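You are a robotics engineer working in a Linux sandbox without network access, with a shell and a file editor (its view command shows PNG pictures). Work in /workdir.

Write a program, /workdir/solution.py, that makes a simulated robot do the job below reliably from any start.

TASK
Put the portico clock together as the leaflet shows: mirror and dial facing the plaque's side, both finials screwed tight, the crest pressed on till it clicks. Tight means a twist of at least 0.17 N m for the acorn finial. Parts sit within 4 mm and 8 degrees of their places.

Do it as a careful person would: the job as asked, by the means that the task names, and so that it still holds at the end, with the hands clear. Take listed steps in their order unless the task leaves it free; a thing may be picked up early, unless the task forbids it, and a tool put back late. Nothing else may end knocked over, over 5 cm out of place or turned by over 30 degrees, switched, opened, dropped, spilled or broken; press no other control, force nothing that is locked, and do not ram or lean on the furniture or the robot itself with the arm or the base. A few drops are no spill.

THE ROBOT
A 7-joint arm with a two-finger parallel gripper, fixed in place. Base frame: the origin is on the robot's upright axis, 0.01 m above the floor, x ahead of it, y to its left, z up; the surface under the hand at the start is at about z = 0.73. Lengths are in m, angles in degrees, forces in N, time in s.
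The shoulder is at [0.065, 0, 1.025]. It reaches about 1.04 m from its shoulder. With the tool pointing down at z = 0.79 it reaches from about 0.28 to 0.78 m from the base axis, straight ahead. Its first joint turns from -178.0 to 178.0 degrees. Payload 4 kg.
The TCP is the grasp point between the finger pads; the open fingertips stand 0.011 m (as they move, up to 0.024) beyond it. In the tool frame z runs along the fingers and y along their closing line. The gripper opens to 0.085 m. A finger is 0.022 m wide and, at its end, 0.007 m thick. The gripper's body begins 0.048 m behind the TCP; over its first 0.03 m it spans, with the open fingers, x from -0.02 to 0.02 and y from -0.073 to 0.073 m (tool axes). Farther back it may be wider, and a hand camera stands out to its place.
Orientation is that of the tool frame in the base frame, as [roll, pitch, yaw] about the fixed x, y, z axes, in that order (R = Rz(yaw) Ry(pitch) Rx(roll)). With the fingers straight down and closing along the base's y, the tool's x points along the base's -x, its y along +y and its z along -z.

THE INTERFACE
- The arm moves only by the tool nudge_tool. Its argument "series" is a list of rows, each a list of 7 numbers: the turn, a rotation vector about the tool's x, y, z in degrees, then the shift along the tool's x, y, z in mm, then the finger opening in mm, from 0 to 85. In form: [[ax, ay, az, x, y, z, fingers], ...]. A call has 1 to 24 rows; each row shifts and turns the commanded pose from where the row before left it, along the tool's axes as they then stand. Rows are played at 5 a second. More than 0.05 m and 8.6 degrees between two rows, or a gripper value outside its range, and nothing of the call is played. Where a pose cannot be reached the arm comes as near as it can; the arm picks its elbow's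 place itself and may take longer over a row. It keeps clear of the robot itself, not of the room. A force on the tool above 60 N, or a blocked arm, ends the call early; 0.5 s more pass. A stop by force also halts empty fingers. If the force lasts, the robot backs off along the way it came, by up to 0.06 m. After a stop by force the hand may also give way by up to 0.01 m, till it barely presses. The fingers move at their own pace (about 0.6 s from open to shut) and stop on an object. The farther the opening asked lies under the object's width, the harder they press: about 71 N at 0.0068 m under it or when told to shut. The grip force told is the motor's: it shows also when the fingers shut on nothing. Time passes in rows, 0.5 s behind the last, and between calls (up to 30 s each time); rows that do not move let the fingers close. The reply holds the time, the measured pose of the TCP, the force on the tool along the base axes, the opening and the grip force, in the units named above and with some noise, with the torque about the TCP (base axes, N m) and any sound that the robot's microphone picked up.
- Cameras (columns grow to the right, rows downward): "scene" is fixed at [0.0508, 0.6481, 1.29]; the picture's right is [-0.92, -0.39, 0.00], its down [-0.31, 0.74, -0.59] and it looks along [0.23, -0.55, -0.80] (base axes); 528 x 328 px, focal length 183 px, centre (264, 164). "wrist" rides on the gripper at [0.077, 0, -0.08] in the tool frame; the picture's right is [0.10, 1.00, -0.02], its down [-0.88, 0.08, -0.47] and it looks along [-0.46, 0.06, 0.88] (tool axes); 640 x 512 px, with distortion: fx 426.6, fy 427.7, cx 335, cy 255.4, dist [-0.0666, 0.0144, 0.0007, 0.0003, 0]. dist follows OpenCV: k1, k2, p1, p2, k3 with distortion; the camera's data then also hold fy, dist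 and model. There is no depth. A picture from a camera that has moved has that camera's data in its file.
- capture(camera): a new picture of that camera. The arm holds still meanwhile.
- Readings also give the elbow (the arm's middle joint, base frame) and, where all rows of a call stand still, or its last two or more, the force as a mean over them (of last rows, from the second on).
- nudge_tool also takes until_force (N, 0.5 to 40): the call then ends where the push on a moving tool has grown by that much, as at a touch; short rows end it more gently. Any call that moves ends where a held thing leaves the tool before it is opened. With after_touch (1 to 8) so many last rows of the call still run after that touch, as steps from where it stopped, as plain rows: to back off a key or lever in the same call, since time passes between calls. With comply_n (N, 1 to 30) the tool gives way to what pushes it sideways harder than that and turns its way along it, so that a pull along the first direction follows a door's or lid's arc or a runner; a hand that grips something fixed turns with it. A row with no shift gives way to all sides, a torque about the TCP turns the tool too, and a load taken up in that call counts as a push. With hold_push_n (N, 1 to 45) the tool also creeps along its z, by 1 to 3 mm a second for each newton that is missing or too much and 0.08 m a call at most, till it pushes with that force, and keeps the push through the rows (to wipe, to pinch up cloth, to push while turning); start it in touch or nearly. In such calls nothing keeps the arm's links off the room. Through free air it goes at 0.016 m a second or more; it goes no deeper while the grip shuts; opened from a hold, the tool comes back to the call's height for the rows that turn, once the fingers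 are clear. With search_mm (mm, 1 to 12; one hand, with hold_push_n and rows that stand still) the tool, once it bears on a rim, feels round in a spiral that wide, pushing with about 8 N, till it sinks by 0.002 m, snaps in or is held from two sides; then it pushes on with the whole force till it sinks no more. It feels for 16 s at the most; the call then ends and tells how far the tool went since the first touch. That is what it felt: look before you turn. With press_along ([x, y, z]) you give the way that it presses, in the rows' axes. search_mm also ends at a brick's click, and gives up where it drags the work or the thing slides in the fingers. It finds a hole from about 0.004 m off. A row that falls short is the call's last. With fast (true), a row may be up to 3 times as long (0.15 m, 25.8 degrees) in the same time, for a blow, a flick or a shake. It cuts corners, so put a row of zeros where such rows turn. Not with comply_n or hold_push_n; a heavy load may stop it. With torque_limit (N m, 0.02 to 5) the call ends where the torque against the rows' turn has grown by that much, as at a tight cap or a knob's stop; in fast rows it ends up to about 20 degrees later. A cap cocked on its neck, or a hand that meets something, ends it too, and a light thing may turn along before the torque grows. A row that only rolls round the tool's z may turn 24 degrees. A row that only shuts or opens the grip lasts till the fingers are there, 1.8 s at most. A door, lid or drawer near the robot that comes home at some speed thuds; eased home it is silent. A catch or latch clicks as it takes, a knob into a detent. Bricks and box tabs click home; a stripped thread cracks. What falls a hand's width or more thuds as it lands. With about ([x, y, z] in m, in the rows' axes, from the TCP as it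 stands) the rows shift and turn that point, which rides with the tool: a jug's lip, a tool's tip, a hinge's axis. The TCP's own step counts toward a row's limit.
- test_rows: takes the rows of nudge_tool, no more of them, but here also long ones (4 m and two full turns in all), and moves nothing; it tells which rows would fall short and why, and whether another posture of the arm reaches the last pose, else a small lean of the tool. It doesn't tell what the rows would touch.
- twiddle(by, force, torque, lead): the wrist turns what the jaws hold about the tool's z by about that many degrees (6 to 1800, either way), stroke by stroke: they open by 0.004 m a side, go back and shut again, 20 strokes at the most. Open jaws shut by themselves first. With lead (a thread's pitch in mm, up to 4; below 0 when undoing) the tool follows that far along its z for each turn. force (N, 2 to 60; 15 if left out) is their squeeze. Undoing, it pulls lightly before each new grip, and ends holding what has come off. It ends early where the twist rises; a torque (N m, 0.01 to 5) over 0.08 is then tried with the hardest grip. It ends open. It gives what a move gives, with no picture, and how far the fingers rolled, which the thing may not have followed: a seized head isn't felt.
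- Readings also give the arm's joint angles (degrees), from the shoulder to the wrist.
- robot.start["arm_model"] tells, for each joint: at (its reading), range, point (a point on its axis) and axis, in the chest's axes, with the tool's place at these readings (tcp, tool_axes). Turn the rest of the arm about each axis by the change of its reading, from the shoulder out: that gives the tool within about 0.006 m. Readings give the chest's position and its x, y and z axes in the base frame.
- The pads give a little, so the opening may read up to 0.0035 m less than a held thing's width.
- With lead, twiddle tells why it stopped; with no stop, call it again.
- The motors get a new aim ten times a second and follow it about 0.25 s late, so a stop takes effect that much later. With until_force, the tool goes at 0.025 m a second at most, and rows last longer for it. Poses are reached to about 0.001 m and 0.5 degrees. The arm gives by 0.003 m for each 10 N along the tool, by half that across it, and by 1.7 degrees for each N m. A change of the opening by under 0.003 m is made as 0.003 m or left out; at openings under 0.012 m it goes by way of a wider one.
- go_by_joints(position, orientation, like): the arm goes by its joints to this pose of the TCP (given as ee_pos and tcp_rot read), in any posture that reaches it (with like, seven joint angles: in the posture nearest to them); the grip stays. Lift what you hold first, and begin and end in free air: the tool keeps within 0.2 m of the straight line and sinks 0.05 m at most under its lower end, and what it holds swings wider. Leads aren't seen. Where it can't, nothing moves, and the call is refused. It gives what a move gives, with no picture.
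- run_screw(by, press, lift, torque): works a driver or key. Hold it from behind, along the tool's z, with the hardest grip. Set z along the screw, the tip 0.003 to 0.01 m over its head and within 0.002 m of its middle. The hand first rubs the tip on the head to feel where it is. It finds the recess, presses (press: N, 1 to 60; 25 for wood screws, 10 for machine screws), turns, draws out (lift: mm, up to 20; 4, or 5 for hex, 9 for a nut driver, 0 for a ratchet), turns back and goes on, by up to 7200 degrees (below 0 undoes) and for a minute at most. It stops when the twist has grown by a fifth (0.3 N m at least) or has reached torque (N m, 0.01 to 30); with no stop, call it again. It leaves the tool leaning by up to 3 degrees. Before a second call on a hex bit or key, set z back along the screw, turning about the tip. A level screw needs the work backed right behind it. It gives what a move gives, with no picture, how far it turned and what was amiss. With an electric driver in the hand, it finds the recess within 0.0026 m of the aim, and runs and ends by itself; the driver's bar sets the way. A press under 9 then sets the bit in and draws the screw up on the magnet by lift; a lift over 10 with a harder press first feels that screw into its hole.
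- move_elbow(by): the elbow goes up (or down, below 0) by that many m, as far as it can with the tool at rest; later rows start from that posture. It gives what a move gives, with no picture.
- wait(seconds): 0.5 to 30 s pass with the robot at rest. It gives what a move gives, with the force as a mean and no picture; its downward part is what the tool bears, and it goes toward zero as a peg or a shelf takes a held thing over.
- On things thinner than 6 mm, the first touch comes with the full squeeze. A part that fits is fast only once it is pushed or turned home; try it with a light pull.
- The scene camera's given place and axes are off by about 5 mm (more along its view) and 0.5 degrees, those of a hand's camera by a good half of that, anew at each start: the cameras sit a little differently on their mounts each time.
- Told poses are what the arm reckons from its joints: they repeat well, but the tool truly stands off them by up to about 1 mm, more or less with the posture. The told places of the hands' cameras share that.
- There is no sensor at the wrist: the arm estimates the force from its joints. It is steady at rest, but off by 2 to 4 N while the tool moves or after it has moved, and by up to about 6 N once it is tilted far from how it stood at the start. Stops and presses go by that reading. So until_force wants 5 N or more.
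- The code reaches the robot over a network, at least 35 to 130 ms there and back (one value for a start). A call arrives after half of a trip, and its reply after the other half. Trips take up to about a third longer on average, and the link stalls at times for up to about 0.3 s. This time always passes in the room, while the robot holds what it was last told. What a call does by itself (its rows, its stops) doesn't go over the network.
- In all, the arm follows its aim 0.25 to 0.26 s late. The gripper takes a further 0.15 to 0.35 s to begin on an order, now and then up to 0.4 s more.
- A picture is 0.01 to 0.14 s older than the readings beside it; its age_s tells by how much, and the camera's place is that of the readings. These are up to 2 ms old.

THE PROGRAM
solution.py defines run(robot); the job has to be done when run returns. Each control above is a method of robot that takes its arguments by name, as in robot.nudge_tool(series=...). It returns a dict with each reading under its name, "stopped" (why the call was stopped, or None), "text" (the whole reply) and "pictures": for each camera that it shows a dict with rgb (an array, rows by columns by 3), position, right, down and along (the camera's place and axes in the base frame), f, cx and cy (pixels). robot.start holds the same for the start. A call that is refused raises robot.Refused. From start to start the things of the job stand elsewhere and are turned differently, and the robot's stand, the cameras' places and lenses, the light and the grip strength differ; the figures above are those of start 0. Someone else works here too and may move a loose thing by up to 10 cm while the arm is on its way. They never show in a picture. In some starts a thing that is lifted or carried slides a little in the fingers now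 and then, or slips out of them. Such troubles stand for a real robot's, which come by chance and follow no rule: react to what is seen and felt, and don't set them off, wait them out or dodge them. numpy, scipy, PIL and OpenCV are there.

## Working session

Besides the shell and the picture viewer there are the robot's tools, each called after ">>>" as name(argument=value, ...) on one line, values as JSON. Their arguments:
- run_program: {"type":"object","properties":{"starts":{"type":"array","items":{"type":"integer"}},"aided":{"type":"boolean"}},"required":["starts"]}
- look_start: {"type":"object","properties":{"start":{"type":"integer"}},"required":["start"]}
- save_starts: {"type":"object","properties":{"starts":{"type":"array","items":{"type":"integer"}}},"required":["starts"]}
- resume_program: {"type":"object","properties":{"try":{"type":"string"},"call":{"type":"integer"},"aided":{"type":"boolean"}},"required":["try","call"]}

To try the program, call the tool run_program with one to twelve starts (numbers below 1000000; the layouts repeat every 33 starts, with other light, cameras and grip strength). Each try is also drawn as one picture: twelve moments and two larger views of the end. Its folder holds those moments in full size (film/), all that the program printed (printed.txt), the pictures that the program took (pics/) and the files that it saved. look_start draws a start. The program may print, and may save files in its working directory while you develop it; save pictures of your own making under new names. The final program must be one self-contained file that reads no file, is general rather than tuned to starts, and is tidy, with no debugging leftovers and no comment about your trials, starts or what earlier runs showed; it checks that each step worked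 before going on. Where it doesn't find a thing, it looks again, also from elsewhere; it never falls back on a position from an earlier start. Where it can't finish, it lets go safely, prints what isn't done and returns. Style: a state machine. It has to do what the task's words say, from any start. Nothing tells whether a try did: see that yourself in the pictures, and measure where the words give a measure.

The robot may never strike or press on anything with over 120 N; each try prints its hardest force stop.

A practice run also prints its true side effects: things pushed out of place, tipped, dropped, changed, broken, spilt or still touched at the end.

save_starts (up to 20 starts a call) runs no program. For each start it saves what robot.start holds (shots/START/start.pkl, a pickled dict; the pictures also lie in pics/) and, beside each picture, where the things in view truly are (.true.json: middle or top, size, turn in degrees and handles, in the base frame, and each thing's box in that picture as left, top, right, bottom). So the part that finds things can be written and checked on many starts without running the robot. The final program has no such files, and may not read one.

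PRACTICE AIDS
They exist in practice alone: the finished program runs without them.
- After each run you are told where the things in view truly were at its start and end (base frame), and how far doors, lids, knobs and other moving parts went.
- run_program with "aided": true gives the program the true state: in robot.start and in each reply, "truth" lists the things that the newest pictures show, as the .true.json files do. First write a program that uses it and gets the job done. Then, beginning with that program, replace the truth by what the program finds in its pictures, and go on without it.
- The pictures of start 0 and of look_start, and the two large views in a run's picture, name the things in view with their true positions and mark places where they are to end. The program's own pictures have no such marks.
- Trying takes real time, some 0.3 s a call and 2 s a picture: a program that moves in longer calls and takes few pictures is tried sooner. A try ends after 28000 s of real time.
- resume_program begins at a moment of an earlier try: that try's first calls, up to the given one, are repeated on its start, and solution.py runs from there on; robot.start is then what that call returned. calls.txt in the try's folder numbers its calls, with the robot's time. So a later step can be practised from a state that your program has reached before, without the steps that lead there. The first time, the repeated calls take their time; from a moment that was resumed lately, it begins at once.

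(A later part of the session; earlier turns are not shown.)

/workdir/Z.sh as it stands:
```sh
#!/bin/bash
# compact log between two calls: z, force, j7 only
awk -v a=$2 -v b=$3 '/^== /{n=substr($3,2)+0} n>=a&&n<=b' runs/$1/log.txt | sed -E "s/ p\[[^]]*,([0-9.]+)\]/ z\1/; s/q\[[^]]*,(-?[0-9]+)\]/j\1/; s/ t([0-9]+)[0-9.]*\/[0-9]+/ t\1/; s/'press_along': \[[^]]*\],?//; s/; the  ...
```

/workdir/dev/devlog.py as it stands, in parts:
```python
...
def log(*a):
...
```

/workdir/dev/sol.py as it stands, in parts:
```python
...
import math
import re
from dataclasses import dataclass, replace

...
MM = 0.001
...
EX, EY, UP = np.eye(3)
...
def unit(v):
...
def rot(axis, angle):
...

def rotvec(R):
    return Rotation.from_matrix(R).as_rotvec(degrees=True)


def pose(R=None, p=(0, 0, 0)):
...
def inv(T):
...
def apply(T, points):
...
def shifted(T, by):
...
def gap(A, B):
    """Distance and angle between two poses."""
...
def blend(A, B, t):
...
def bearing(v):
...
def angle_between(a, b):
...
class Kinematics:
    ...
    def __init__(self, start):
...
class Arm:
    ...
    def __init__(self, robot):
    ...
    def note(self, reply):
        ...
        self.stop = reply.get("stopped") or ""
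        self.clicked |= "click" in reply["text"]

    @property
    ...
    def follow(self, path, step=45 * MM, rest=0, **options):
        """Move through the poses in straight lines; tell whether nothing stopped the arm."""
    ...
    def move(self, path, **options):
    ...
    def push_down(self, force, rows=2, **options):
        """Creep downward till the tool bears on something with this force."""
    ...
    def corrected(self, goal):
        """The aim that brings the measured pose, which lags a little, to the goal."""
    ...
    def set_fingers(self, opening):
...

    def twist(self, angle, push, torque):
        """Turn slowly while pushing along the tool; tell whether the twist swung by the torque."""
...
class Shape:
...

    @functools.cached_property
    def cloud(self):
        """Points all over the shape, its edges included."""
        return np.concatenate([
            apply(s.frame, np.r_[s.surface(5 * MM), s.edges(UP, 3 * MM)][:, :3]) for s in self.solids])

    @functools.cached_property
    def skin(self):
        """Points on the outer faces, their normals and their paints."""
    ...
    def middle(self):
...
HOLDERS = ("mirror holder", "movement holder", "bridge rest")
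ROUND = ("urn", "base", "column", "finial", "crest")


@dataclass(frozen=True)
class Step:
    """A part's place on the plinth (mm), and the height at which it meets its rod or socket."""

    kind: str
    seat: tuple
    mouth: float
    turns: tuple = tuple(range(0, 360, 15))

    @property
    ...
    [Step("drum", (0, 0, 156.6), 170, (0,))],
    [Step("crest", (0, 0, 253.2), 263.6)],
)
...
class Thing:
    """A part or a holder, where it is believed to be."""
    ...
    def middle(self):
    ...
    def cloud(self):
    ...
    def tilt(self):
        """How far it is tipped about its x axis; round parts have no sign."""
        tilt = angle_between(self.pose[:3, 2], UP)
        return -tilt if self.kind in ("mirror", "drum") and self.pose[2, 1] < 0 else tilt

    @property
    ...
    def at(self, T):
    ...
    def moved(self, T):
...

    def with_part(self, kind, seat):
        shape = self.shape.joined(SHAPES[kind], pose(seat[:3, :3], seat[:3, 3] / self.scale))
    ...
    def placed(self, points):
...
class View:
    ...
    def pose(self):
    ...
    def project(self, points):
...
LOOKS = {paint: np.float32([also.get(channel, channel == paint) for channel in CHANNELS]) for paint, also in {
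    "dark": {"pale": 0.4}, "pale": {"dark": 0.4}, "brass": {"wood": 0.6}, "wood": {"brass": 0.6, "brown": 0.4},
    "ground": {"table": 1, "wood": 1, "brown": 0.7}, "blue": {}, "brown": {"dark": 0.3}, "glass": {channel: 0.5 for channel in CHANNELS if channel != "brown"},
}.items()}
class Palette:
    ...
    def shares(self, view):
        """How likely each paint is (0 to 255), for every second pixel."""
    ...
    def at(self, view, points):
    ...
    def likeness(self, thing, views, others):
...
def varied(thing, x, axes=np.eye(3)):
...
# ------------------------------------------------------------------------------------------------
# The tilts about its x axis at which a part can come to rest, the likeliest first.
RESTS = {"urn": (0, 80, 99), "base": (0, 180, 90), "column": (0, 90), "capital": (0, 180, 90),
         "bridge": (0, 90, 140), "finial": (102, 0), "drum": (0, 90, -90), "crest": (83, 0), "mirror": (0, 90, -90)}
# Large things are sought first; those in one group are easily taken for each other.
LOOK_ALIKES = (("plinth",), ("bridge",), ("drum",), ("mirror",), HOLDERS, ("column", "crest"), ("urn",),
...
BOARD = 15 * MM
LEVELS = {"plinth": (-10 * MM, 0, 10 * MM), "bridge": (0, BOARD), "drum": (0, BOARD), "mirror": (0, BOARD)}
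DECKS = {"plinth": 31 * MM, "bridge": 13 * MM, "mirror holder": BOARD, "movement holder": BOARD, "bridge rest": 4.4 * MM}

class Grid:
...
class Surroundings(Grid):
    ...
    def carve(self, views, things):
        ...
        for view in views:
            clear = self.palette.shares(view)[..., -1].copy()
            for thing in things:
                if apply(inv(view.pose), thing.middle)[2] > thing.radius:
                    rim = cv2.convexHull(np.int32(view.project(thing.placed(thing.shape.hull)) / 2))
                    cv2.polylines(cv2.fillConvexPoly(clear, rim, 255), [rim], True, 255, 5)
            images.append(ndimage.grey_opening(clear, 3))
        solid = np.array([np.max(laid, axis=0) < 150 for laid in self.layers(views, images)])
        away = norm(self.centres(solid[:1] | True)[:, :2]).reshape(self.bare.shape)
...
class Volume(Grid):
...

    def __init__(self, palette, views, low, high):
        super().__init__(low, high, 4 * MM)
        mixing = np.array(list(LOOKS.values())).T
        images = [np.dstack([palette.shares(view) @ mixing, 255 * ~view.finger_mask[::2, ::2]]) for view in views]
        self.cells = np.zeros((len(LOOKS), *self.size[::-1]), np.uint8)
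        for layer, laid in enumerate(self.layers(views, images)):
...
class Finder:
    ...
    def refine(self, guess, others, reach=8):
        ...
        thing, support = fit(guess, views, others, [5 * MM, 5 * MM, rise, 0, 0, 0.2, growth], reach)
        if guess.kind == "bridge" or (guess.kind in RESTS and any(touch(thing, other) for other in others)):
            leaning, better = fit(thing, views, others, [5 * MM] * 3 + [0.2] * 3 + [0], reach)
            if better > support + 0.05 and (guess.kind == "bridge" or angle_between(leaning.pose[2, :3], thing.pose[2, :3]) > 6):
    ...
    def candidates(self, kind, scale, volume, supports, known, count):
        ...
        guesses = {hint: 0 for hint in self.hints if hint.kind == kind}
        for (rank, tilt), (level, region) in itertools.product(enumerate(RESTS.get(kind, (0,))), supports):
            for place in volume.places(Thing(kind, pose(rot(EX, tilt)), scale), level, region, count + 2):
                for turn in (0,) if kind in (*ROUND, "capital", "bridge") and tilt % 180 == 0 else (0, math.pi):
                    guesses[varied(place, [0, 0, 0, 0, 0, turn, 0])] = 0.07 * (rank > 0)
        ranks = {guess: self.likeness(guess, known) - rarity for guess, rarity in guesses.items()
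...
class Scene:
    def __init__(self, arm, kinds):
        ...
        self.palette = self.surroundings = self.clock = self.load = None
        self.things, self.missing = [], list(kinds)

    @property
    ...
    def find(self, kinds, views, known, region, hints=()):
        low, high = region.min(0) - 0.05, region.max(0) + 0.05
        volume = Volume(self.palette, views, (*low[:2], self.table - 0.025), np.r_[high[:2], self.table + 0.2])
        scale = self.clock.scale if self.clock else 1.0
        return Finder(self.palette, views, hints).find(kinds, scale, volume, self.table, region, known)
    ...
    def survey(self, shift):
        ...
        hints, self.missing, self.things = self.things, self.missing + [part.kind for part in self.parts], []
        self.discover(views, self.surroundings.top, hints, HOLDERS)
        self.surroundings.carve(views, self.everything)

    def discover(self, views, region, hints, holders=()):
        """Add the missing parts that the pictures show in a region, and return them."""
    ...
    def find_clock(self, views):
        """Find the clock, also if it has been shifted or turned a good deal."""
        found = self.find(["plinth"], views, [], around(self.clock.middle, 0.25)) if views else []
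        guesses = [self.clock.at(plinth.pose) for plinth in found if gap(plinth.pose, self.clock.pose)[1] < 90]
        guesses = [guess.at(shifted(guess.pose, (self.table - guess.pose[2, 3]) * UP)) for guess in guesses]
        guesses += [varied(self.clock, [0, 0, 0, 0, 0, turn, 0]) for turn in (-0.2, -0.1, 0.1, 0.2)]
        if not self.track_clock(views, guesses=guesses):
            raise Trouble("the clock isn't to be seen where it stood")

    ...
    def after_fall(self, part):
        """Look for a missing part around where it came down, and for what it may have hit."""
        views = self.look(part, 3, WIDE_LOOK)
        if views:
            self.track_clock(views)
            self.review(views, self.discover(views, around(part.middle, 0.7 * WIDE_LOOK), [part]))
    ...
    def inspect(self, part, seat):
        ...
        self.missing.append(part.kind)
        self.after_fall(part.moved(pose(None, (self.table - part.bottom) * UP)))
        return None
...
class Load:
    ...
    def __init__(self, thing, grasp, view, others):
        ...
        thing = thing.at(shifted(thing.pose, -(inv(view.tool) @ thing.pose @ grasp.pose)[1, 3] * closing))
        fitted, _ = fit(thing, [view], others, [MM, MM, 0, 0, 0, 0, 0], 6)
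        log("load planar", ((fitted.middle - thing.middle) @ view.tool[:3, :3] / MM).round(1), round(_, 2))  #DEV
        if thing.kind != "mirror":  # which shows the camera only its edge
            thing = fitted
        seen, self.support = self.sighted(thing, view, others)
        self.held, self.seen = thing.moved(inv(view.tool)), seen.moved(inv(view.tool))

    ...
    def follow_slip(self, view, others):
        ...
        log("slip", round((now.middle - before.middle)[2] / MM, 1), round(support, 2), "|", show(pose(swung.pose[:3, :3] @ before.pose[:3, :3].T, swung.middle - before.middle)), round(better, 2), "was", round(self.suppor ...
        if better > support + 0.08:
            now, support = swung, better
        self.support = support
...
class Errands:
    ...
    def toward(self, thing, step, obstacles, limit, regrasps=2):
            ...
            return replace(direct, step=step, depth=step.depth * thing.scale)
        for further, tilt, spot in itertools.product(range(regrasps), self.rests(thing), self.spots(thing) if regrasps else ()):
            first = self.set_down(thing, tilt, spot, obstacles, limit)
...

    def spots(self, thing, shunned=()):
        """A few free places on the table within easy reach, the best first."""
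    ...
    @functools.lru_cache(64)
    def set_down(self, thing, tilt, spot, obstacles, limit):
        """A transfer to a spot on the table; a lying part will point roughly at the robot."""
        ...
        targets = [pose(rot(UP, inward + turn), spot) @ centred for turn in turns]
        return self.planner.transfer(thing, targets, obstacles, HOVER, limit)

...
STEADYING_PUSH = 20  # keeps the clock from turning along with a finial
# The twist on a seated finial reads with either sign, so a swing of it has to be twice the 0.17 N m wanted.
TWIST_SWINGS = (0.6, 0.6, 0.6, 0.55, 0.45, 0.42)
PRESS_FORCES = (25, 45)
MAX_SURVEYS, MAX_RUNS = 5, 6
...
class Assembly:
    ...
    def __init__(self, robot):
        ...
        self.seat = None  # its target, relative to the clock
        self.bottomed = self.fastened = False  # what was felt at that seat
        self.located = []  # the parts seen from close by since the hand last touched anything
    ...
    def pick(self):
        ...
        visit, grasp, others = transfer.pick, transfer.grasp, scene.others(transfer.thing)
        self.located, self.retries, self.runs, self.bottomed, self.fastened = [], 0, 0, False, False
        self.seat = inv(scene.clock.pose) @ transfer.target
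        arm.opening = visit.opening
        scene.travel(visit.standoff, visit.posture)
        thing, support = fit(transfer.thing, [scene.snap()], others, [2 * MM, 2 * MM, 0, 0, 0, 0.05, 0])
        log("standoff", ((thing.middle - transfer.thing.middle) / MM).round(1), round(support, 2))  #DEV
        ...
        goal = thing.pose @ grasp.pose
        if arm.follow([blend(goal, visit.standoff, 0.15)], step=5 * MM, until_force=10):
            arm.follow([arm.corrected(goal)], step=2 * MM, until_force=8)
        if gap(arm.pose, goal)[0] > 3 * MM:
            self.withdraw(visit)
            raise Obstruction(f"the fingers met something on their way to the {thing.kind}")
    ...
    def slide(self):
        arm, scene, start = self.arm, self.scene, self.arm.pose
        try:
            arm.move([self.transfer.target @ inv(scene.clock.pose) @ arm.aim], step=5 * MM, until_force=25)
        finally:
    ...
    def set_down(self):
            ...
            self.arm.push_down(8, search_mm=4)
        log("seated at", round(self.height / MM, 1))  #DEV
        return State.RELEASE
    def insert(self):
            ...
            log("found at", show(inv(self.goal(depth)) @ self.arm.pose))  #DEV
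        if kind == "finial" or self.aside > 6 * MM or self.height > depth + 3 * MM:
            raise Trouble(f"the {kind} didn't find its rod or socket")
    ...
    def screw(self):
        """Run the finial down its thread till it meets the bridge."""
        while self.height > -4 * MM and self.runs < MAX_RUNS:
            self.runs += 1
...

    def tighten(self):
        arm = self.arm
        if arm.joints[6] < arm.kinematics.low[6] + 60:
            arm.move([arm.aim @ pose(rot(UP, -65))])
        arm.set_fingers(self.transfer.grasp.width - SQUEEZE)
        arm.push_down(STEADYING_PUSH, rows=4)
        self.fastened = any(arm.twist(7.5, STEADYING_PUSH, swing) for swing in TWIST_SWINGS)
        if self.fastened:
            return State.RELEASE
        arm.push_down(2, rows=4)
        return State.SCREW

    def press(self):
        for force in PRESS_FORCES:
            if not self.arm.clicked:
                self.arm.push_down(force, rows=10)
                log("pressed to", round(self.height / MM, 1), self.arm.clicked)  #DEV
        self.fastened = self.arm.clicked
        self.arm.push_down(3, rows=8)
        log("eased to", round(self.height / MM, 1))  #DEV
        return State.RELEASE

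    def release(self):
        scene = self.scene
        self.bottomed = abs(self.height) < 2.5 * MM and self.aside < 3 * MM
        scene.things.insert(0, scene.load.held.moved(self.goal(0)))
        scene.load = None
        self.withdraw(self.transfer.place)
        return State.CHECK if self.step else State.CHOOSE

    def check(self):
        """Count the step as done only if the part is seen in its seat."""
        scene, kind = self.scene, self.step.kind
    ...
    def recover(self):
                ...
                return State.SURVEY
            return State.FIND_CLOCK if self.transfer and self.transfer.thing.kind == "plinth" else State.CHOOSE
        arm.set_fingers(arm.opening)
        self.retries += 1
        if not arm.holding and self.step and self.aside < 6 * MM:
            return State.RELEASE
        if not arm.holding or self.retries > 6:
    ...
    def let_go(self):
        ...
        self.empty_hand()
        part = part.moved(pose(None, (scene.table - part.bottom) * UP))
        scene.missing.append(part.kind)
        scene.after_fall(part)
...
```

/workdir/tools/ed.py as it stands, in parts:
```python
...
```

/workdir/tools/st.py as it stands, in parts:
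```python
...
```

View /workdir/view/a.png

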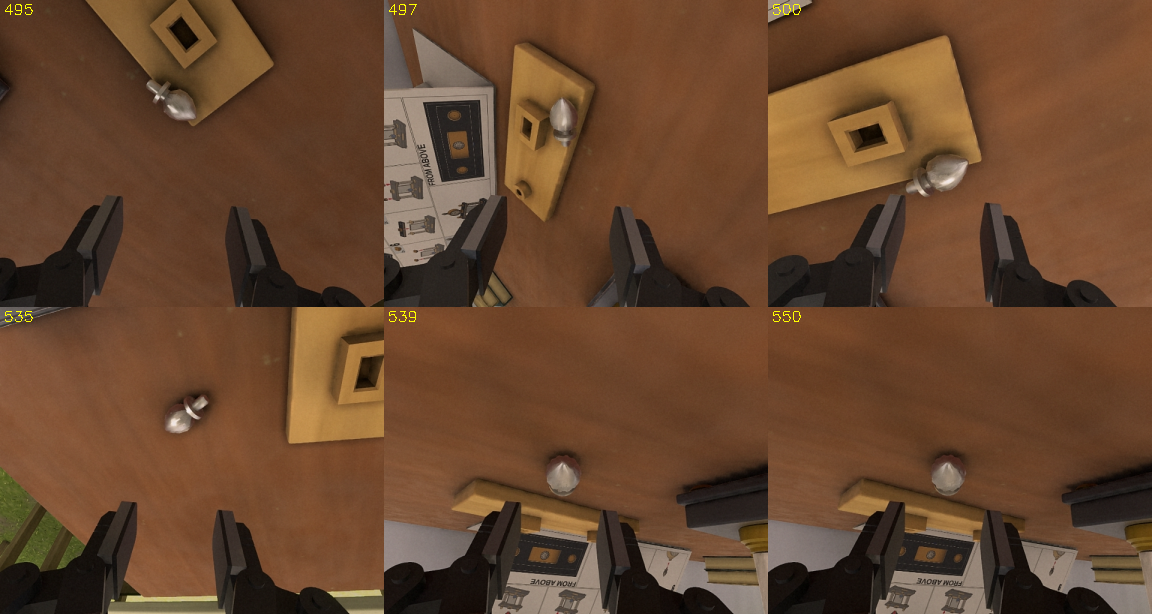

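```bash
cd /workdir/tools && cat off.py | head -40; cat find_test.py
```

```text
"""offline helpers"""
import sys,glob,pickle,re,os
sys.path[:0]=['/workdir/dev','/workdir/tools']
from sol import *
from mont import mont
np.set_printoptions(precision=2,suppress=True,linewidth=200)
SH={'clock plinth':'plinth','round column base':'base','alabaster column':'column','square capital':'capital','clock bridge':'bridge','clock mirror':'mirror','blue urn':'urn','clock drum':'drum','acorn finial':'finial','pine cone crest':'crest','mirror holder':'mirror holder','bridge rest':'bridge rest','movement holder':'movement holder','leaflet':'leaflet'}
def load(run,lazy=False):
    d=f'/workdir/runs/{run}';recs=[]
    with open(d+'/views.pk','rb') as f:
        while True:
            try: recs.append(pickle.load(f))
            except EOFError: break
    fs=sorted(glob.glob(d+'/pics/*_wrist.png'),key=lambda f:int(os.path.basename(f).split('_')[0]))[-len(recs):]
    views=[];cam=None
    for (n,p,r,tr),f in zip(recs,fs):
        p['rgb']=cv2.imread(f)[...,::-1].copy()
        T=pose(Rotation.from_euler('xyz',r['tcp_rot'],degrees=True).as_matrix(),r['ee_pos'])
        cam=cam or Camera(p,T)
        v=View(p,cam,r['grip_width']);v.truth=tr;v.call=n;v.reading=r;v.file=f;views.append(v)
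    return cam,views
def looks(run):
    out={};cur=None
    for l in open(f'/workdir/runs/{run}/log.txt'):
        if l.startswith('LOOK'): cur=SH.get(re.match(r'LOOK (.+?) \d',l)[1],'other')
        m=re.search(r'capture v(\d+)',l)
        if m: out.setdefault(cur,[]).append(int(m[1]))
    return out
def show(E): return np.r_[E[:3,3]*1e3,rotvec(E[:3,:3])]
def crop(v,things,size=420,centre=None,rad=None,gain=1.0,draw=True,others=()):
    c=things[0].middle if centre is None else centre; rad=rad or things[0].radius*1.15
    p=v.project(c); r=rad/apply(inv(v.pose),c)[2]*v.camera.focal[0]; k=size/2/r
    im=cv2.warpAffine(v.rgb[...,::-1],np.array([[k,0,size/2-k*p[0]],[0,k,size/2-k*p[1]]]),(size,size),flags=cv2.INTER_CUBIC)
    im=np.uint8(np.clip(255*(im/255.*gain)**0.8,0,255))
    for t in things if draw else ():
        pts=t.placed(t.shape.edges(t.local(v.eye),rad/40)[0]);pts=pts[in_sight(pts,v,[o for o in [*things,*others] if o is not t])]
        for q in (v.project(pts)-p)*k+size/2:
            if 0<=q[0]<size-1 and 0<=q[1]<size-1: im[int(q[1]):int(q[1])+2,int(q[0]):int(q[0])+2]=(255,255,0)
    return im
from gt import *
import time,sol
cv2.setNumThreads(1)
ALL=[s.kind for g in LEAFLET for s in g]+list(HOLDERS)
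def err(p,t):
    k=t.kind
    a=angle_between(p.pose[:3,2],t.pose[:3,2]) if k in ROUND else min(gap(p.pose@pose(rot(UP,x)),t.pose)[1] for x in {'capital':(0,90,180,270),'bridge':(0,180),'bridge rest':(0,180)}.get(k,(0,)))
    return norm(p.middle-t.middle)*1e3,a
def report(F,W):
    o=[];M={id(t):m for t,m,_,_ in sol.TRACE};ok=[]
    for t in W:
        c=[p for p in F if p.kind==t.kind]
        if not c: o.append('MISSING '+t.kind);continue
        p=min(c,key=lambda p:err(p,t)[0]);d,a=err(p,t)
        if d>2.5 or a>6: o.append('%s %.0fmm %.0fdeg m%.2f'%(t.kind,d,a,M.get(id(p),0)))
        else: ok.append((round(M.get(id(p),1),2).__float__(),t.kind))
    fp=max([(round(float(m),2),t.kind,t.middle.round(2).tolist()) for t,m,free,_ in sol.TRACE if not any(overlap(t,w) for w in W)],default=None)
    return o,sorted(ok)[:2],'FP',fp
if __name__=='__main__':
  for r in sys.argv[1:] or RUNS:
    cam,V,W=gt(r);t0=time.time();P=Palette(V);sol.TRACE.clear()
    top=Surroundings(P,V,.74).top;vol=Volume(P,V,(*top.min(0)[:2],.715),np.r_[top.max(0)[:2],.93]);f=Finder(P,V)
    F=f.find(['plinth'],1.0,vol,.74,top,[]);z0=F[0].pose[2,3]
    F+=f.find(ALL,F[0].scale,vol,z0,top,F)
    print(r[-2:],round(F[0].scale/W[0].scale,3),*report(F,W),round(time.time()-t0,1),flush=True)
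```

```bash
cd /workdir && python3 tools/tr.py 020_start141 "clock mirror"; ./Z.sh 020_start141 86 96 250 | tail -12; python3 tools/tr.py 020_start142 "finial,capital" | tail -12; cd tools; python3 - <<'E'
from off import *
ims=[]
for r,cs in(('020_start141',(97,99,101)),('020_start142',(384,387,392))):
    cam,V=load(r)
    ims+=[min(V,key=lambda v:abs(v.call-c)).file for c in cs]
mont(ims,'/workdir/view/a.png',3,.6)
E
```

```text
3 mirror [107, 703, 808, 168, 0]
97 mirror [-30, 699, 777, 174, 90]
== CARRY @92
  #93 nudge24  t207 z0.9984 F[-0.4,-0.4,-0.5] M-0.15 w0.0/51 j92 stopped in row 5: the held thing left the tool
TROUBLE CARRY the part slipped out of the fingers
== RECOVER @93
  #94 nudge2  t208 z0.9984 F[-0.53,-0.41,-0.44] M0.04 w0.0/52 j92 
== LET_GO @94
  #95 nudge11 {uf: 15} t210 z1.048 F[-0.9,0.5,-1.4] M-0.31 w0.0/51 j87 
  #96 nudge19  t216 z1.0143 F[0.0,1.2,-1.2] M0.05 w0.0/51 j119 
  #98 nudge23  t221 z0.9948 F[-0.4,-0.1,-1.5] M0.06 w0.0/51 j124 
  #99 go_by  t224 z0.9954 F[-0.1,0.6,-1.7] M0.02 w0.0/51 j146 
  #101 nudge14  t230 z1.0095 F[-0.5,0.3,-0.8] M-0.1 w0.0/51 j57 
clock 0.58 [-0.1,-0.6,0.0,0.0,0.0,-0.0]
240 capital [534, 236, 757, 4, 0]
260 capital [444, 297, 929, -62, 0]
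268 capital [444, 297, 879, -62, 0]
271 capital [139, 403, 757, -11, 0]
283 capital [375, 424, 929, 28, 0]
291 capital [377, 424, 879, 28, 0]
335 finial [540, -80, 774, 78, 102]
341 finial [541, -79, 760, 77, 102]
343 finial [238, 513, 760, -10, 102]
356 finial [611, -80, 780, -100, 0]
362 finial [604, -77, 767, -102, 0]
382 finial [512, 142, 760, 65, 102]
```

View /workdir/view/a.png

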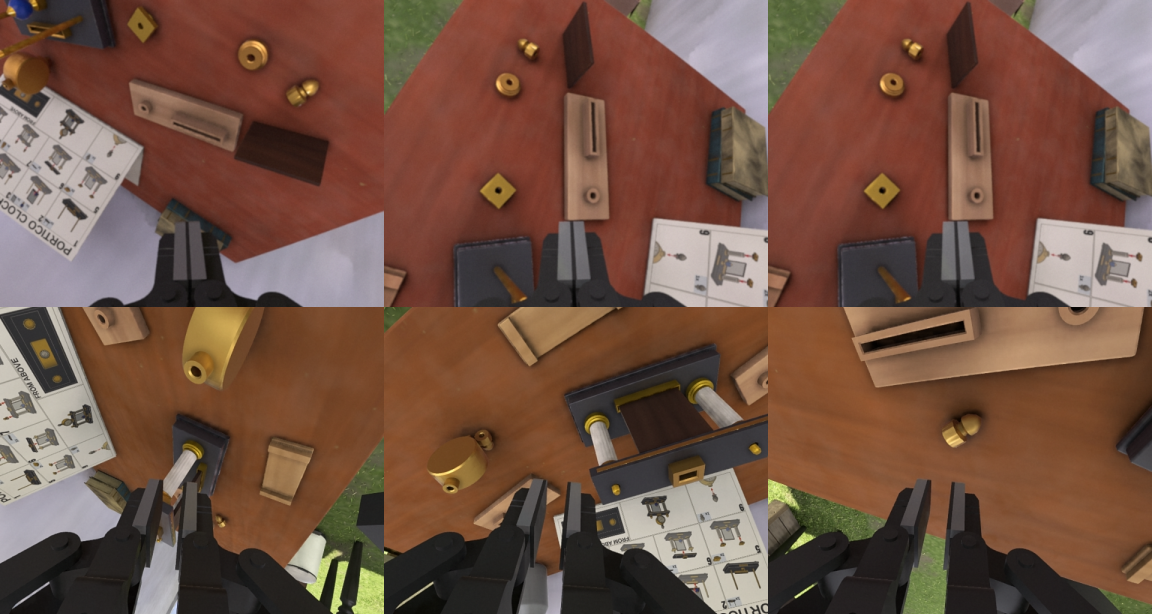

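```bash
cd /workdir/tools && cat >> st.py <<'E'
def views(run,m,a,b):
    cam,V=load(run,(a,b))
    for v in V: v.camera=m.scene.camera
    return V
def true_things(V,kind): return {tuple(t['centre']):t for v in V for t in v.truth or [] if SH.get(t['name'])==kind}
E
python3 - <<'E'
from ed import sub
sub('/workdir/tools/off.py',"""        p['rgb']=cv2""","""        if lazy and not lazy[0]<=n<=lazy[1]: continue
        p['rgb']=cv2""")
E
cat > t1.py <<'E'
from st import *
import sol
r='020_start142';m=state(r,393);sc=m.scene;V=views(r,m,394,438)
print(len(V),[t.kind for t in sc.things],sc.missing)
p=np.array([.512,.142,.76]);t=Thing('finial',pose(rot(UP,65+90)@rot(EX,102)),sc.clock.scale);t=t.moved(pose(None,p-t.middle))
O=sc.everything;F=Finder(sc.palette,V)
best=max((F.refine(varied(t,[0,0,0,0,0,a,0]),O) for a in np.arange(0,6.2,.785)),key=lambda o:o[1]);print(best[1],best[0].middle)
B=best_views(best[0],V,O,4);print(sc.palette.likeness(best[0],B[:3],O))
sol.TRACE.clear();t0=time.time();print(sc.find(['finial'],V,O,sc.surroundings.top),time.time()-t0)
print([(t.middle.round(2).tolist(),round(float(x),2)) for t,x,_,_ in sol.TRACE])
mont([crop(v,[best[0]],250,rad=.06,others=O) for v in B],'/workdir/view/a.png',4,1)
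E
python3 t1.py
```

```text
19 ['finial', 'drum', 'movement holder', 'mirror holder', 'bridge rest', 'crest'] ['finial']
0.5726759397864898 [0.51 0.14 0.76]
(np.float64(0.46944656156201), np.float64(0.807917676428268))
[] 5.18635630607605
[([0.3, 0.28, 0.76], 0.32), ([0.37, 0.2, 0.75], 0.27), ([0.36, 0.46, 0.91], 0.21), ([0.6, 0.21, 0.77], 0.19), ([0.33, 0.26, 0.76], 0.14), ([0.22, 0.58, 0.77], 0.13)]
```

View /workdir/view/a.png

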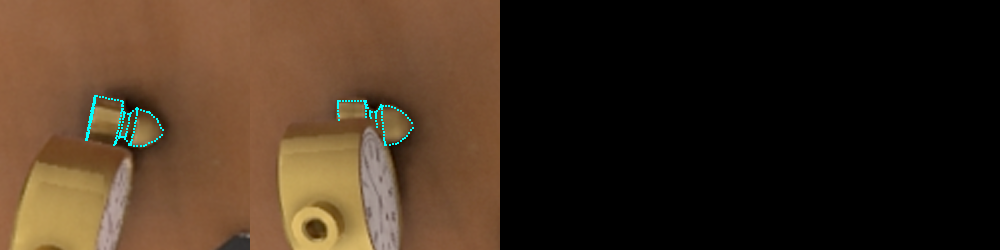

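```bash
cd /workdir && ./Z.sh 020_start144 603 621 220 | grep -v 'nudge[0-9]*  t\|go_by' | tail -24; grep -h "^seated at" runs/020_start144/log.txt | tr '\n' ' ' | sed 's/seated at//g'
```

```text
== LIFT @607
  #608 nudge7 {uf: 20} t1724 z0.7929 F[0.5,0.1,-0.7] M0.08 w22.8/61 j137 
== CARRY @608
slip 0.0 0.62 | [0.4,0.7,-0.2,0.4,-0.3,0.0] 0.63 was 0.75
   truth crest [-0.3, -1.1, 0.7] tilt 0.1 8 yaw 149.1 33.0 
clock 0.52 [0.2,0.3,0.0,0.0,0.0,0.2]
   truth plinth [0.7, -0.6, 0.5] tilt 0.0 0 yaw -45.4 -46.0 
== INSERT @612
  #613 nudge3 {uf: 8} t1738 z1.0541 F[1.0,-0.1,1.1] M0.32 w22.8/61 j-148 
  #614 nudge2 {uf: 8} t1739 z1.0516 F[1.5,-0.1,1.7] M0.26 w22.8/61 j-149 
  #615 nudge11 {uf: 6} t1741 z1.042 F[0.7,2.4,2.6] M0.03 w22.8/61 j-145 
entered -4.8 aside 0.9
  #616 nudge1 {uf: 10} t1742 z1.0403 F[0.2,1.2,3.1] M0.14 w22.8/60 j-145 
  #617 nudge11 {uf: 6} t1744 z1.0403 F[0.4,-1.0,0.6] M0.12 w22.8/60 j-145 stopped in row 7: the force on the tool changed by as much as was asked; the commanded pose now lies on the row's line,as far along as the tool go
seated at 4.1
== PRESS @617
  #618 nudge10 {push: 25,} t1747 z1.0395 F[-1.22,-2.93,20.99] M0.15 w22.8/61 j-142 
pressed to 3.3 False
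  #619 nudge10 {push: 45,} t1749 z1.0375 F[-2.97,-3.07,40.95] M0.19 w22.8/60 j-138 heard: snap
pressed to 1.3 False
  #620 nudge8 {push: 3,} t1751 z1.0383 F[1.57,0.08,11.32] M0.17 w22.8/60 j-145 
eased to 2.1
== RELEASE @620
 0.2  5.3  1.5  1.5  1.8  1.7  2.0  2.1  1.9  0.4  2.2  0.2  2.3  0.8  4.1 
```

```bash
cd /workdir/tools && python3 - <<'E'
from ed import sub
# arm
sub('m12','''        self.clicked |= "click" in reply["text"]
''','''        self.moment = reply["moment"][2]
        self.clicked |= "click" in reply["text"] or "snap" in reply["text"]
''')
s=open('/workdir/dev/m12_arm.py').read();s=s[:s.index('    def twist(')]+'\n';open('/workdir/dev/m12_arm.py','w').write(s)
sub('m00','import re\n','')
sub('m00','''def rotvec(R):''','''def turning(a, b):
    """The least rotation that takes direction a to direction b."""
    return rot(np.cross(a, b) + 1e-9 * EX, angle_between(a, b))


def rotvec(R):''')
# parts
sub('m22','''ROUND = ("urn", "base", "column", "finial", "crest")
''','''ROUND = ("urn", "base", "column", "finial", "crest")


def tipped(*backward, sideways=()):
    return [rot(EX, angle)[2] for angle in backward] + [rot(EY, side * angle)[2] for angle in sideways for side in (1, -1)]


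# The directions in a part that can point up when it has come to rest, the likeliest first.
RESTS = {"urn": tipped(0, 80, 99), "base": tipped(0, 180, 90), "column": tipped(0, 90), "capital": tipped(0, 180, 90),
         "bridge": tipped(0, 90, 140, 180), "finial": tipped(102, 0), "crest": tipped(83, 91, 0),
         "drum": tipped(0, 90, -90, sideways=(58, 90, 120)), "mirror": tipped(0, 90, -90, 180, sideways=(90,))}
''')
sub('m22','''        """How far it is tipped about its x axis; round parts have no sign."""
        tilt = angle_between(self.pose[:3, 2], UP)
        return -tilt if self.kind in ("mirror", "drum") and self.pose[2, 1] < 0 else tilt
''','''        return angle_between(self.up, UP)

    @property
    def up(self):
        """The direction in the thing that points up."""
        return self.pose[2, :3]
''')
sub('m22','''    def with_part(self''','''    def rested(self, up, level):
        """The thing tipped about its middle till `up` points up, and put on a level."""
        tipped_over = self.moved(pose(turning(self.pose[:3, :3] @ up, UP), self.middle) @ pose(None, -self.middle))
        return tipped_over.moved(pose(None, (level - tipped_over.bottom) * UP))

    def with_part(self''')
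# fit
s=open('/workdir/dev/m34_fit.py').read()
s+='''def refit(thing, view, others, shift, turn=0):
    """Correct a resting thing's place by one picture, which tells nothing along the line of sight."""
    fitted, support = fit(thing, [view], others, [shift, shift, 0, 0, 0, turn, 0])
    sight = unit(thing.middle - view.eye)
    return fitted.moved(pose(None, (thing.middle - fitted.middle) @ sight * sight)), support


'''
open('/workdir/dev/m34_fit.py','w').write(s)
# finder
s=open('/workdir/dev/m36_find.py').read();a=s.index('# The tilts about');b=s.index('# Large things');s=s[:a]+s[b:];open('/workdir/dev/m36_find.py','w').write(s)
sub('m36','''LEVELS = {"plinth": (-10 * MM, 0, 10 * MM), "bridge": (0, BOARD), "drum": (0, BOARD), "mirror": (0, BOARD)}
''','''LEVELS = {"plinth": (-10 * MM, 0, 10 * MM), **dict.fromkeys(RESTS, (0, BOARD)), **dict.fromkeys(HOLDERS, (0,))}
''')
sub('m36','''    def __init__(self, palette, views, low, high):
        super().__init__(low, high, 4 * MM)
        mixing = np.array(list(LOOKS.values())).T
        images = [np.dstack([palette.shares(view) @ mixing, 255 * ~view.finger_mask[::2, ::2]]) for view in views]
''','''    def __init__(self, palette, views, low, high, known):
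        super().__init__(low, high, 4 * MM)
        mixing, images = np.array(list(LOOKS.values())).T, []
        screens = [part for thing in known for part in (thing, *thing.mounted) if part.kind not in DECKS]
        for view in views:
            image = np.uint8(np.dstack([palette.shares(view) @ mixing, 255 * ~view.finger_mask[::2, ::2]]))
            images.append(image * ~view.covered_by(screens)[::2, ::2, None])
''')
sub('m36','''            clear = self.palette.shares(view)[..., -1].copy()
            for thing in things:
                if apply(inv(view.pose), thing.middle)[2] > thing.radius:
                    rim = cv2.convexHull(np.int32(view.project(thing.placed(thing.shape.hull)) / 2))
                    cv2.polylines(cv2.fillConvexPoly(clear, rim, 255), [rim], True, 255, 5)
            images.append(ndimage.grey_opening(clear, 3))
''','''            covered = ndimage.binary_dilation(view.covered_by(things)[::2, ::2], iterations=3)
            images.append(ndimage.grey_opening(np.where(covered, 255, self.palette.shares(view)[..., -1]), 3))
''')
sub('m30','''    @functools.cached_property
    def finger_mask(self):
        mask = np.zeros(self.rgb.shape[:2], np.uint8)
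        hulls = [apply(self.tool, list(itertools.product(*zip(block.low, block.high)))) for block in self.fingers.solids]
        for hull in hulls + [part.placed(part.shape.hull) for part in self.held]:
            cv2.fillConvexPoly(mask, cv2.convexHull(self.project(hull).round().astype(np.int32)), 1)
        return cv2.dilate(mask, np.ones((21, 21), np.uint8)) > 0
''','''    def mask(self, hulls):
        mask = np.zeros(self.rgb.shape[:2], np.uint8)
        for hull in hulls:
            cv2.fillConvexPoly(mask, cv2.convexHull(self.project(hull).round().astype(np.int32)), 1)
        return mask

    def covered_by(self, things):
        ahead = [thing for thing in things if apply(inv(self.pose), thing.middle)[2] > thing.radius]
        return self.mask(thing.placed(thing.shape.hull) for thing in ahead) > 0

    @functools.cached_property
    def finger_mask(self):
        hulls = [apply(self.tool, list(itertools.product(*zip(block.low, block.high)))) for block in self.fingers.solids]
        hulls += [part.placed(part.shape.hull) for part in self.held]
        return cv2.dilate(self.mask(hulls), np.ones((21, 21), np.uint8)) > 0
''')
sub('m36','''        if guess.kind == "bridge" or (guess.kind in RESTS and any(touch(thing, other) for other in others)):
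''','''        for up in RESTS.get(guess.kind, ()):
            if 3 < angle_between(up, guess.up) < 25:
                other = fit(thing.rested(up, thing.bottom), views, others, [5 * MM, 5 * MM, 0, 0, 0, 0.2, 0], reach)
                thing, support = max((thing, support), other, key=lambda fitted: fitted[1])
        rolls = guess.kind == "drum" and abs(guess.up[0]) > 0.5
        if rolls or guess.kind == "bridge" or (guess.kind in RESTS and any(touch(thing, other) for other in others)):
''')
sub('m36','''        for (rank, tilt), (level, region) in itertools.product(enumerate(RESTS.get(kind, (0,))), supports):
            for place in volume.places(Thing(kind, pose(rot(EX, tilt)), scale), level, region, count + 2):
                for turn in (0,) if kind in (*ROUND, "capital", "bridge") and tilt % 180 == 0 else (0, math.pi):
''','''        shape = next((hint.shape for hint in guesses), None)
        for (rank, up), (level, region) in itertools.product(enumerate(RESTS.get(kind, [UP])), supports):
            for place in volume.places(Thing(kind, pose(turning(up, UP)), scale, shape), level, region, count + 2):
                for turn in (0,) if kind in (*ROUND, "capital", "bridge") and abs(up[2]) > 0.99 else (0, math.pi):
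''')
# scene
sub('m60','''        volume = Volume(self.palette, views, (*low[:2], self.table - 0.025), np.r_[high[:2], self.table + 0.2])
''','''        top = max([self.table + 0.2] + [hint.cloud[:, 2].max() + 0.025 for hint in hints])
        volume = Volume(self.palette, views, (*low[:2], self.table - 0.025), np.r_[high[:2], top], known)
''')
sub('m60','''        self.discover(views, self.surroundings.top, hints, HOLDERS)
''','''        self.discover(views, self.surroundings.top, hints, HOLDERS)
        if self.missing:  # parts beside others stand out once those are known
            self.discover(views, self.surroundings.top, hints)
''')
sub('m60','''        found = self.find(["plinth"], views, [], around(self.clock.middle, 0.25)) if views else []
        guesses = [self.clock.at(plinth.pose) for plinth in found if gap(plinth.pose, self.clock.pose)[1] < 90]
        guesses = [guess.at(shifted(guess.pose, (self.table - guess.pose[2, 3]) * UP)) for guess in guesses]
        guesses += [varied(self.clock, [0, 0, 0, 0, 0, turn, 0]) for turn in (-0.2, -0.1, 0.1, 0.2)]
        if not self.track_clock(views, guesses=guesses):
''','''        guesses = [varied(self.clock, [0, 0, 0, 0, 0, turn, 0]) for turn in (-0.2, -0.1, 0.1, 0.2)]
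        for found in self.find(["plinth"], views, [], around(self.clock.middle, 0.25), [self.clock]) if views else ():
            turn = bearing(found.pose[:3, 0]) + 180 * (gap(found.pose, self.clock.pose)[1] > 90)
            guesses.append(self.clock.at(pose(rot(UP, turn), (*found.pose[:2, 3], self.table))))
        self.clock_lost = not self.track_clock(views, guesses)
        if self.clock_lost:
''')
sub('m60','''        self.things, self.missing = [], list(kinds)
''','''        self.things, self.missing, self.clock_lost = [], list(kinds), False
''')
sub('m60','''        self.after_fall(part.moved(pose(None, (self.table - part.bottom) * UP)))''','''        self.after_fall(part)''')
sub('m60','''        views = self.look(part, 3, WIDE_LOOK)
        if views:
''','''        part = part.rested(part.up, self.table)
        views = self.look(part, 3, WIDE_LOOK)
        if views:
''')
# load
sub('m62','''        fitted, _ = fit(thing, [view], others, [MM, MM, 0, 0, 0, 0, 0], 6)
''','''        fitted, _ = refit(thing, view, others, MM)
''')
sub('m62','''        if thing.kind != "mirror":  # which shows the camera only its edge
            thing = fitted
        seen, self.support = self.sighted(thing, view, others)
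''','''        self.edge_on = grasp.width < 10 * MM  # the camera then can't tell a shift from a swing
        seen, self.support = self.sighted(fitted, view, others)
        thing, seen = (thing, thing) if self.edge_on else (fitted, seen)
''')
sub('m62','''        if better > support + 0.08:
''','''        if self.edge_on:
            now, support = now if support > 0.8 * self.support else before, max(support, better)
        elif better > support + 0.08:
''')
# errands
s=open('/workdir/dev/m64_errands.py').read();a=s.index('        for further, tilt, spot in');b=s.index('    def spots(')
s=s[:a]+'''        for further, up, spot in itertools.product(range(regrasps), self.rests(thing), self.spots(thing) if regrasps else ()):
            first = self.set_down(thing, up, spot, obstacles, limit)
            if first and self.toward(thing.at(first.target).rested(up, spot[2]), step, obstacles, limit, further):
                return first
        return None

    @staticmethod
    def rests(thing):
        """The ways up to set a part down: those nearer to upright, but not on a peg, and last the present one."""
        spins = {"bridge": (0, 180), "mirror": (0,), "drum": (0,)}.get(thing.kind, range(0, 360, 90))
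        if thing.kind in ROUND and abs(thing.up[2]) < 0.9:
            spins = [bearing(thing.up) - 90]
        ups = {tuple((rot(UP, spin) @ up).round(6)) for up in RESTS[thing.kind] for spin in spins
               if up[2] < 0.99 or thing.kind not in ("urn", "crest")}
        present = min(ups, key=lambda up: angle_between(up, thing.up))
        nearer = [up for up in ups if angle_between(up, UP) < angle_between(present, UP) - 30]
        return [*sorted(nearer, key=lambda up: -up[2]), present]

'''+s[b:]
a=s.index('    def set_down(');b=s.index('        return self.planner.transfer(thing, targets, obstacles, HOVER')
s=s[:a]+'''    def set_down(self, thing, up, spot, obstacles, limit):
        """A transfer to a spot on the table; a lying part will point roughly at the robot.

        The hand can tip a part by little more than a right angle there: the part drops the rest of the way."""
        short = np.clip(angle_between(up, thing.up) - 90, 0, 12)
        resting = thing.at(pose(turning(rot(np.cross(up, thing.up), short) @ up, UP)))
        centred = shifted(resting.pose, -np.r_[resting.middle[:2], resting.bottom])
        inward = bearing(self.kinematics.shoulder - spot) - bearing(resting.pose[:3, 2])
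        turns = range(-75, 76, 15) if abs(up[2]) < 0.99 else range(0, 360, 15)
        targets = [pose(rot(UP, inward + turn), spot) @ centred for turn in turns]
'''+s[b:]
open('/workdir/dev/m64_errands.py','w').write(s)
# machine
sub('m70','''# The twist on a seated finial reads with either sign, so a swing of it has to be twice the 0.17 N m wanted.
TWIST_SWINGS = (0.6, 0.6, 0.6, 0.55, 0.45, 0.42)
''','''TIGHT, TIGHTENING = 0.22, 0.3  # N m: the least twist to accept, and the twist to go for
''')
s=open('/workdir/dev/m70_machine.py').read();a=s.index('    def tighten(');b=s.index('    def release(')
s=s[:a]+'''    def tighten(self):
        """Turn the seated finial on by small steps till the wrist feels the twist."""
        arm, twists = self.arm, []
        back = 65 * (arm.joints[6] < arm.kinematics.low[6] + 60)
        arm.move([arm.aim @ pose(rot(UP, turn)) for turn in (-back - 8, -back)])
        idle = [arm.moment]
        arm.set_fingers(self.transfer.grasp.width - SQUEEZE)
        idle.append(arm.moment)
        arm.push_down(STEADYING_PUSH, rows=4)
        idle.append(arm.moment)
        while len(twists) < 4 or (len(twists) < 10 and np.mean(twists[-3:]) < TIGHTENING):
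            arm.move([arm.aim @ pose(rot(UP, turn)) for turn in (1.5, 3, 4.5)], hold_push_n=STEADYING_PUSH)
            twists.append(arm.moment - np.mean(idle))
        self.fastened = np.mean(twists[-3:]) >= TIGHTENING or np.mean(twists[-6:]) >= TIGHT
        log("twists", np.round(idle, 2), np.round(twists, 2), self.fastened)  #DEV
        arm.push_down(2, rows=4)
        return State.RELEASE if self.fastened else State.SCREW

    def press(self):
        arm, self.engaged = self.arm, True
        for force in PRESS_FORCES:
            if not arm.clicked:
                arm.push_down(force, rows=15)
                log("pressed to", round(self.height / MM, 1), arm.clicked)  #DEV
        if not arm.clicked:
            self.sink(self.height - 4 * MM, MM / 2, 10)
        self.fastened = arm.clicked
        arm.push_down(2, rows=12)
        log("eased to", round(self.height / MM, 1), arm.clicked)  #DEV
        return State.RELEASE

'''+s[b:]
open('/workdir/dev/m70_machine.py','w').write(s)
sub('m70','PRESS_FORCES = (25, 45)','PRESS_FORCES = (25, 35, 45)')
sub('m70','''        while self.height > -4 * MM and self.runs''','''        self.engaged = True
        while self.height > -4 * MM and self.runs''')
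sub('m70','''        self.bottomed = self.fastened = False  # what''','''        self.bottomed = self.engaged = self.fastened = False  # what''')
sub('m70','''        self.located, self.retries, self.runs, self.bottomed, self.fastened = [], 0, 0, False, False
''','''        self.located, self.retries, self.runs = [], 0, 0
        self.bottomed = self.engaged = self.fastened = False
''')
sub('m70','''        arm.set_fingers(arm.opening)
        self.retries += 1
        if not arm.holding and self.step and self.aside < 6 * MM:
''','''        arm.set_fingers(arm.opening)
        self.retries += 1
        if self.engaged or (not arm.holding and self.step and self.aside < 6 * MM):
''')
sub('m70','''            return State.FIND_CLOCK if self.transfer and self.transfer.thing.kind == "plinth" else State.CHOOSE
''','''            return State.FIND_CLOCK if scene.clock_lost else State.CHOOSE
''')
sub('m70','''        arm, scene, start = self.arm, self.scene, self.arm.pose
''','''        arm, scene, start = self.arm, self.scene, self.arm.pose
        scene.clock_lost = True
''')
sub('m70','''fit(transfer.thing, [scene.snap()], others, [2 * MM, 2 * MM, 0, 0, 0, 0.05, 0])''','''refit(transfer.thing, scene.snap(), others, 2 * MM, 0.05)''')
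sub('m70','''        if arm.follow([blend(goal, visit.standoff, 0.15)], step=5 * MM, until_force=10):
            arm.follow([arm.corrected(goal)], step=2 * MM, until_force=8)
''','''        if arm.follow([blend(goal, visit.standoff, 0.15)], step=5 * MM, until_force=10):
            if not arm.follow([arm.corrected(goal)], step=2 * MM, until_force=8):
                arm.follow([goal], step=2 * MM, until_force=8)
''')
sub('m70','self.aside > 6 * MM or self.height > depth + 3 * MM','self.aside > 7.5 * MM or self.height > depth + 3 * MM')
sub('m70','''        part = part.moved(pose(None, (scene.table - part.bottom) * UP))
''','')
sub('m22','Step("crest", (0, 0, 253.2), 263.6)','Step("crest", (0, 0, 253.8), 263.9)')
E
cd ..; ./build.sh; cd tools; cat > t1.py <<'E'
from st import *
import sol,devlog
sol.log=lambda *a:print('  ',*a)
for r,n,a,b in(('020_start132',416,423,430),('020_start133',394,403,410),('020_start132',590,598,606)):
    m=state(r,n);sc=m.scene;V=views(r,m,a,b);t0=time.time()
    try: sc.find_clock(V)
    except Trouble as e: print(e)
    print(len(V),sc.clock.middle,bearing(sc.clock.pose[:3,0]),[(t['centre'],t['yaw']) for t in true_things(V,'plinth').values()],time.time()-t0)
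for r,n,a,b,k in(('020_start142',393,394,438,'finial'),('020_start141',102,95,102,'mirror'),('020_start141',102,103,139,'mirror')):
    m=state(r,n);sc=m.scene;V=views(r,m,a,b);t0=time.time();sol.TRACE.clear()
    print([(t.middle,t.up) for t in sc.find([k],V,sc.everything,sc.surroundings.top)],time.time()-t0,[round(float(x),2) for t,x,_,_ in sol.TRACE])
for r,n,a,b,k in(('020_start144',497,493,497,'crest'),('020_start144',535,530,535,'crest')):
    m=state(r,n);sc=m.scene;V=views(r,m,a,b);t0=time.time();sol.TRACE.clear();th=[t for t in sc.things if t.kind==k][0]
    print([(t.middle,t.tilt) for t in sc.find([k],V,sc.others(th),around(th.middle,.15))],time.time()-t0,[round(float(x),2) for t,x,_,_ in sol.TRACE])
E
python3 t1.py
```

```text
   clock 0.5 [6.0,16.8,0.0,0.0,0.0,-14.3]
4 [0.46 0.45 0.82] 83.90083937702569 [([0.462, 0.449, 0.816], 84.0)] 6.205334901809692
   clock 0.45 [-104.7,-48.9,0.0,0.0,0.0,56.2]
3 [0.45 0.26 0.82] 26.960757469839223 [([0.452, 0.26, 0.812], -153.0)] 4.494764804840088
   clock 0.47 [66.9,71.9,0.0,0.0,0.0,-79.0]
3 [0.4  0.5  0.82] 19.255032304461874 [([0.398, 0.502, 0.816], 19.0)] 5.035931587219238
[] 5.196518421173096 [0.32, 0.27, 0.19, 0.15, 0.14, 0.13]
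[(array([-0.03,  0.7 ,  0.78]), array([-1.,  0.,  0.]))] 5.874469518661499 [0.63, 0.63, 0.43, 0.35, 0.3, 0.26]
[(array([-0.03,  0.7 ,  0.78]), array([1., 0., 0.]))] 14.334078073501587 [0.6, 0.6, 0.35, 0.34, 0.31, 0.26]
[(array([0.63, 0.32, 0.76]), 83.0)] 0.5166215896606445 [0.67, 0.6, 0.42, 0.36, 0.32, 0.3]
[(array([0.57, 0.27, 0.75]), 90.99999999999997)] 1.1606743335723877 [0.61, 0.53, 0.43, 0.24, 0.23, 0.19]
```

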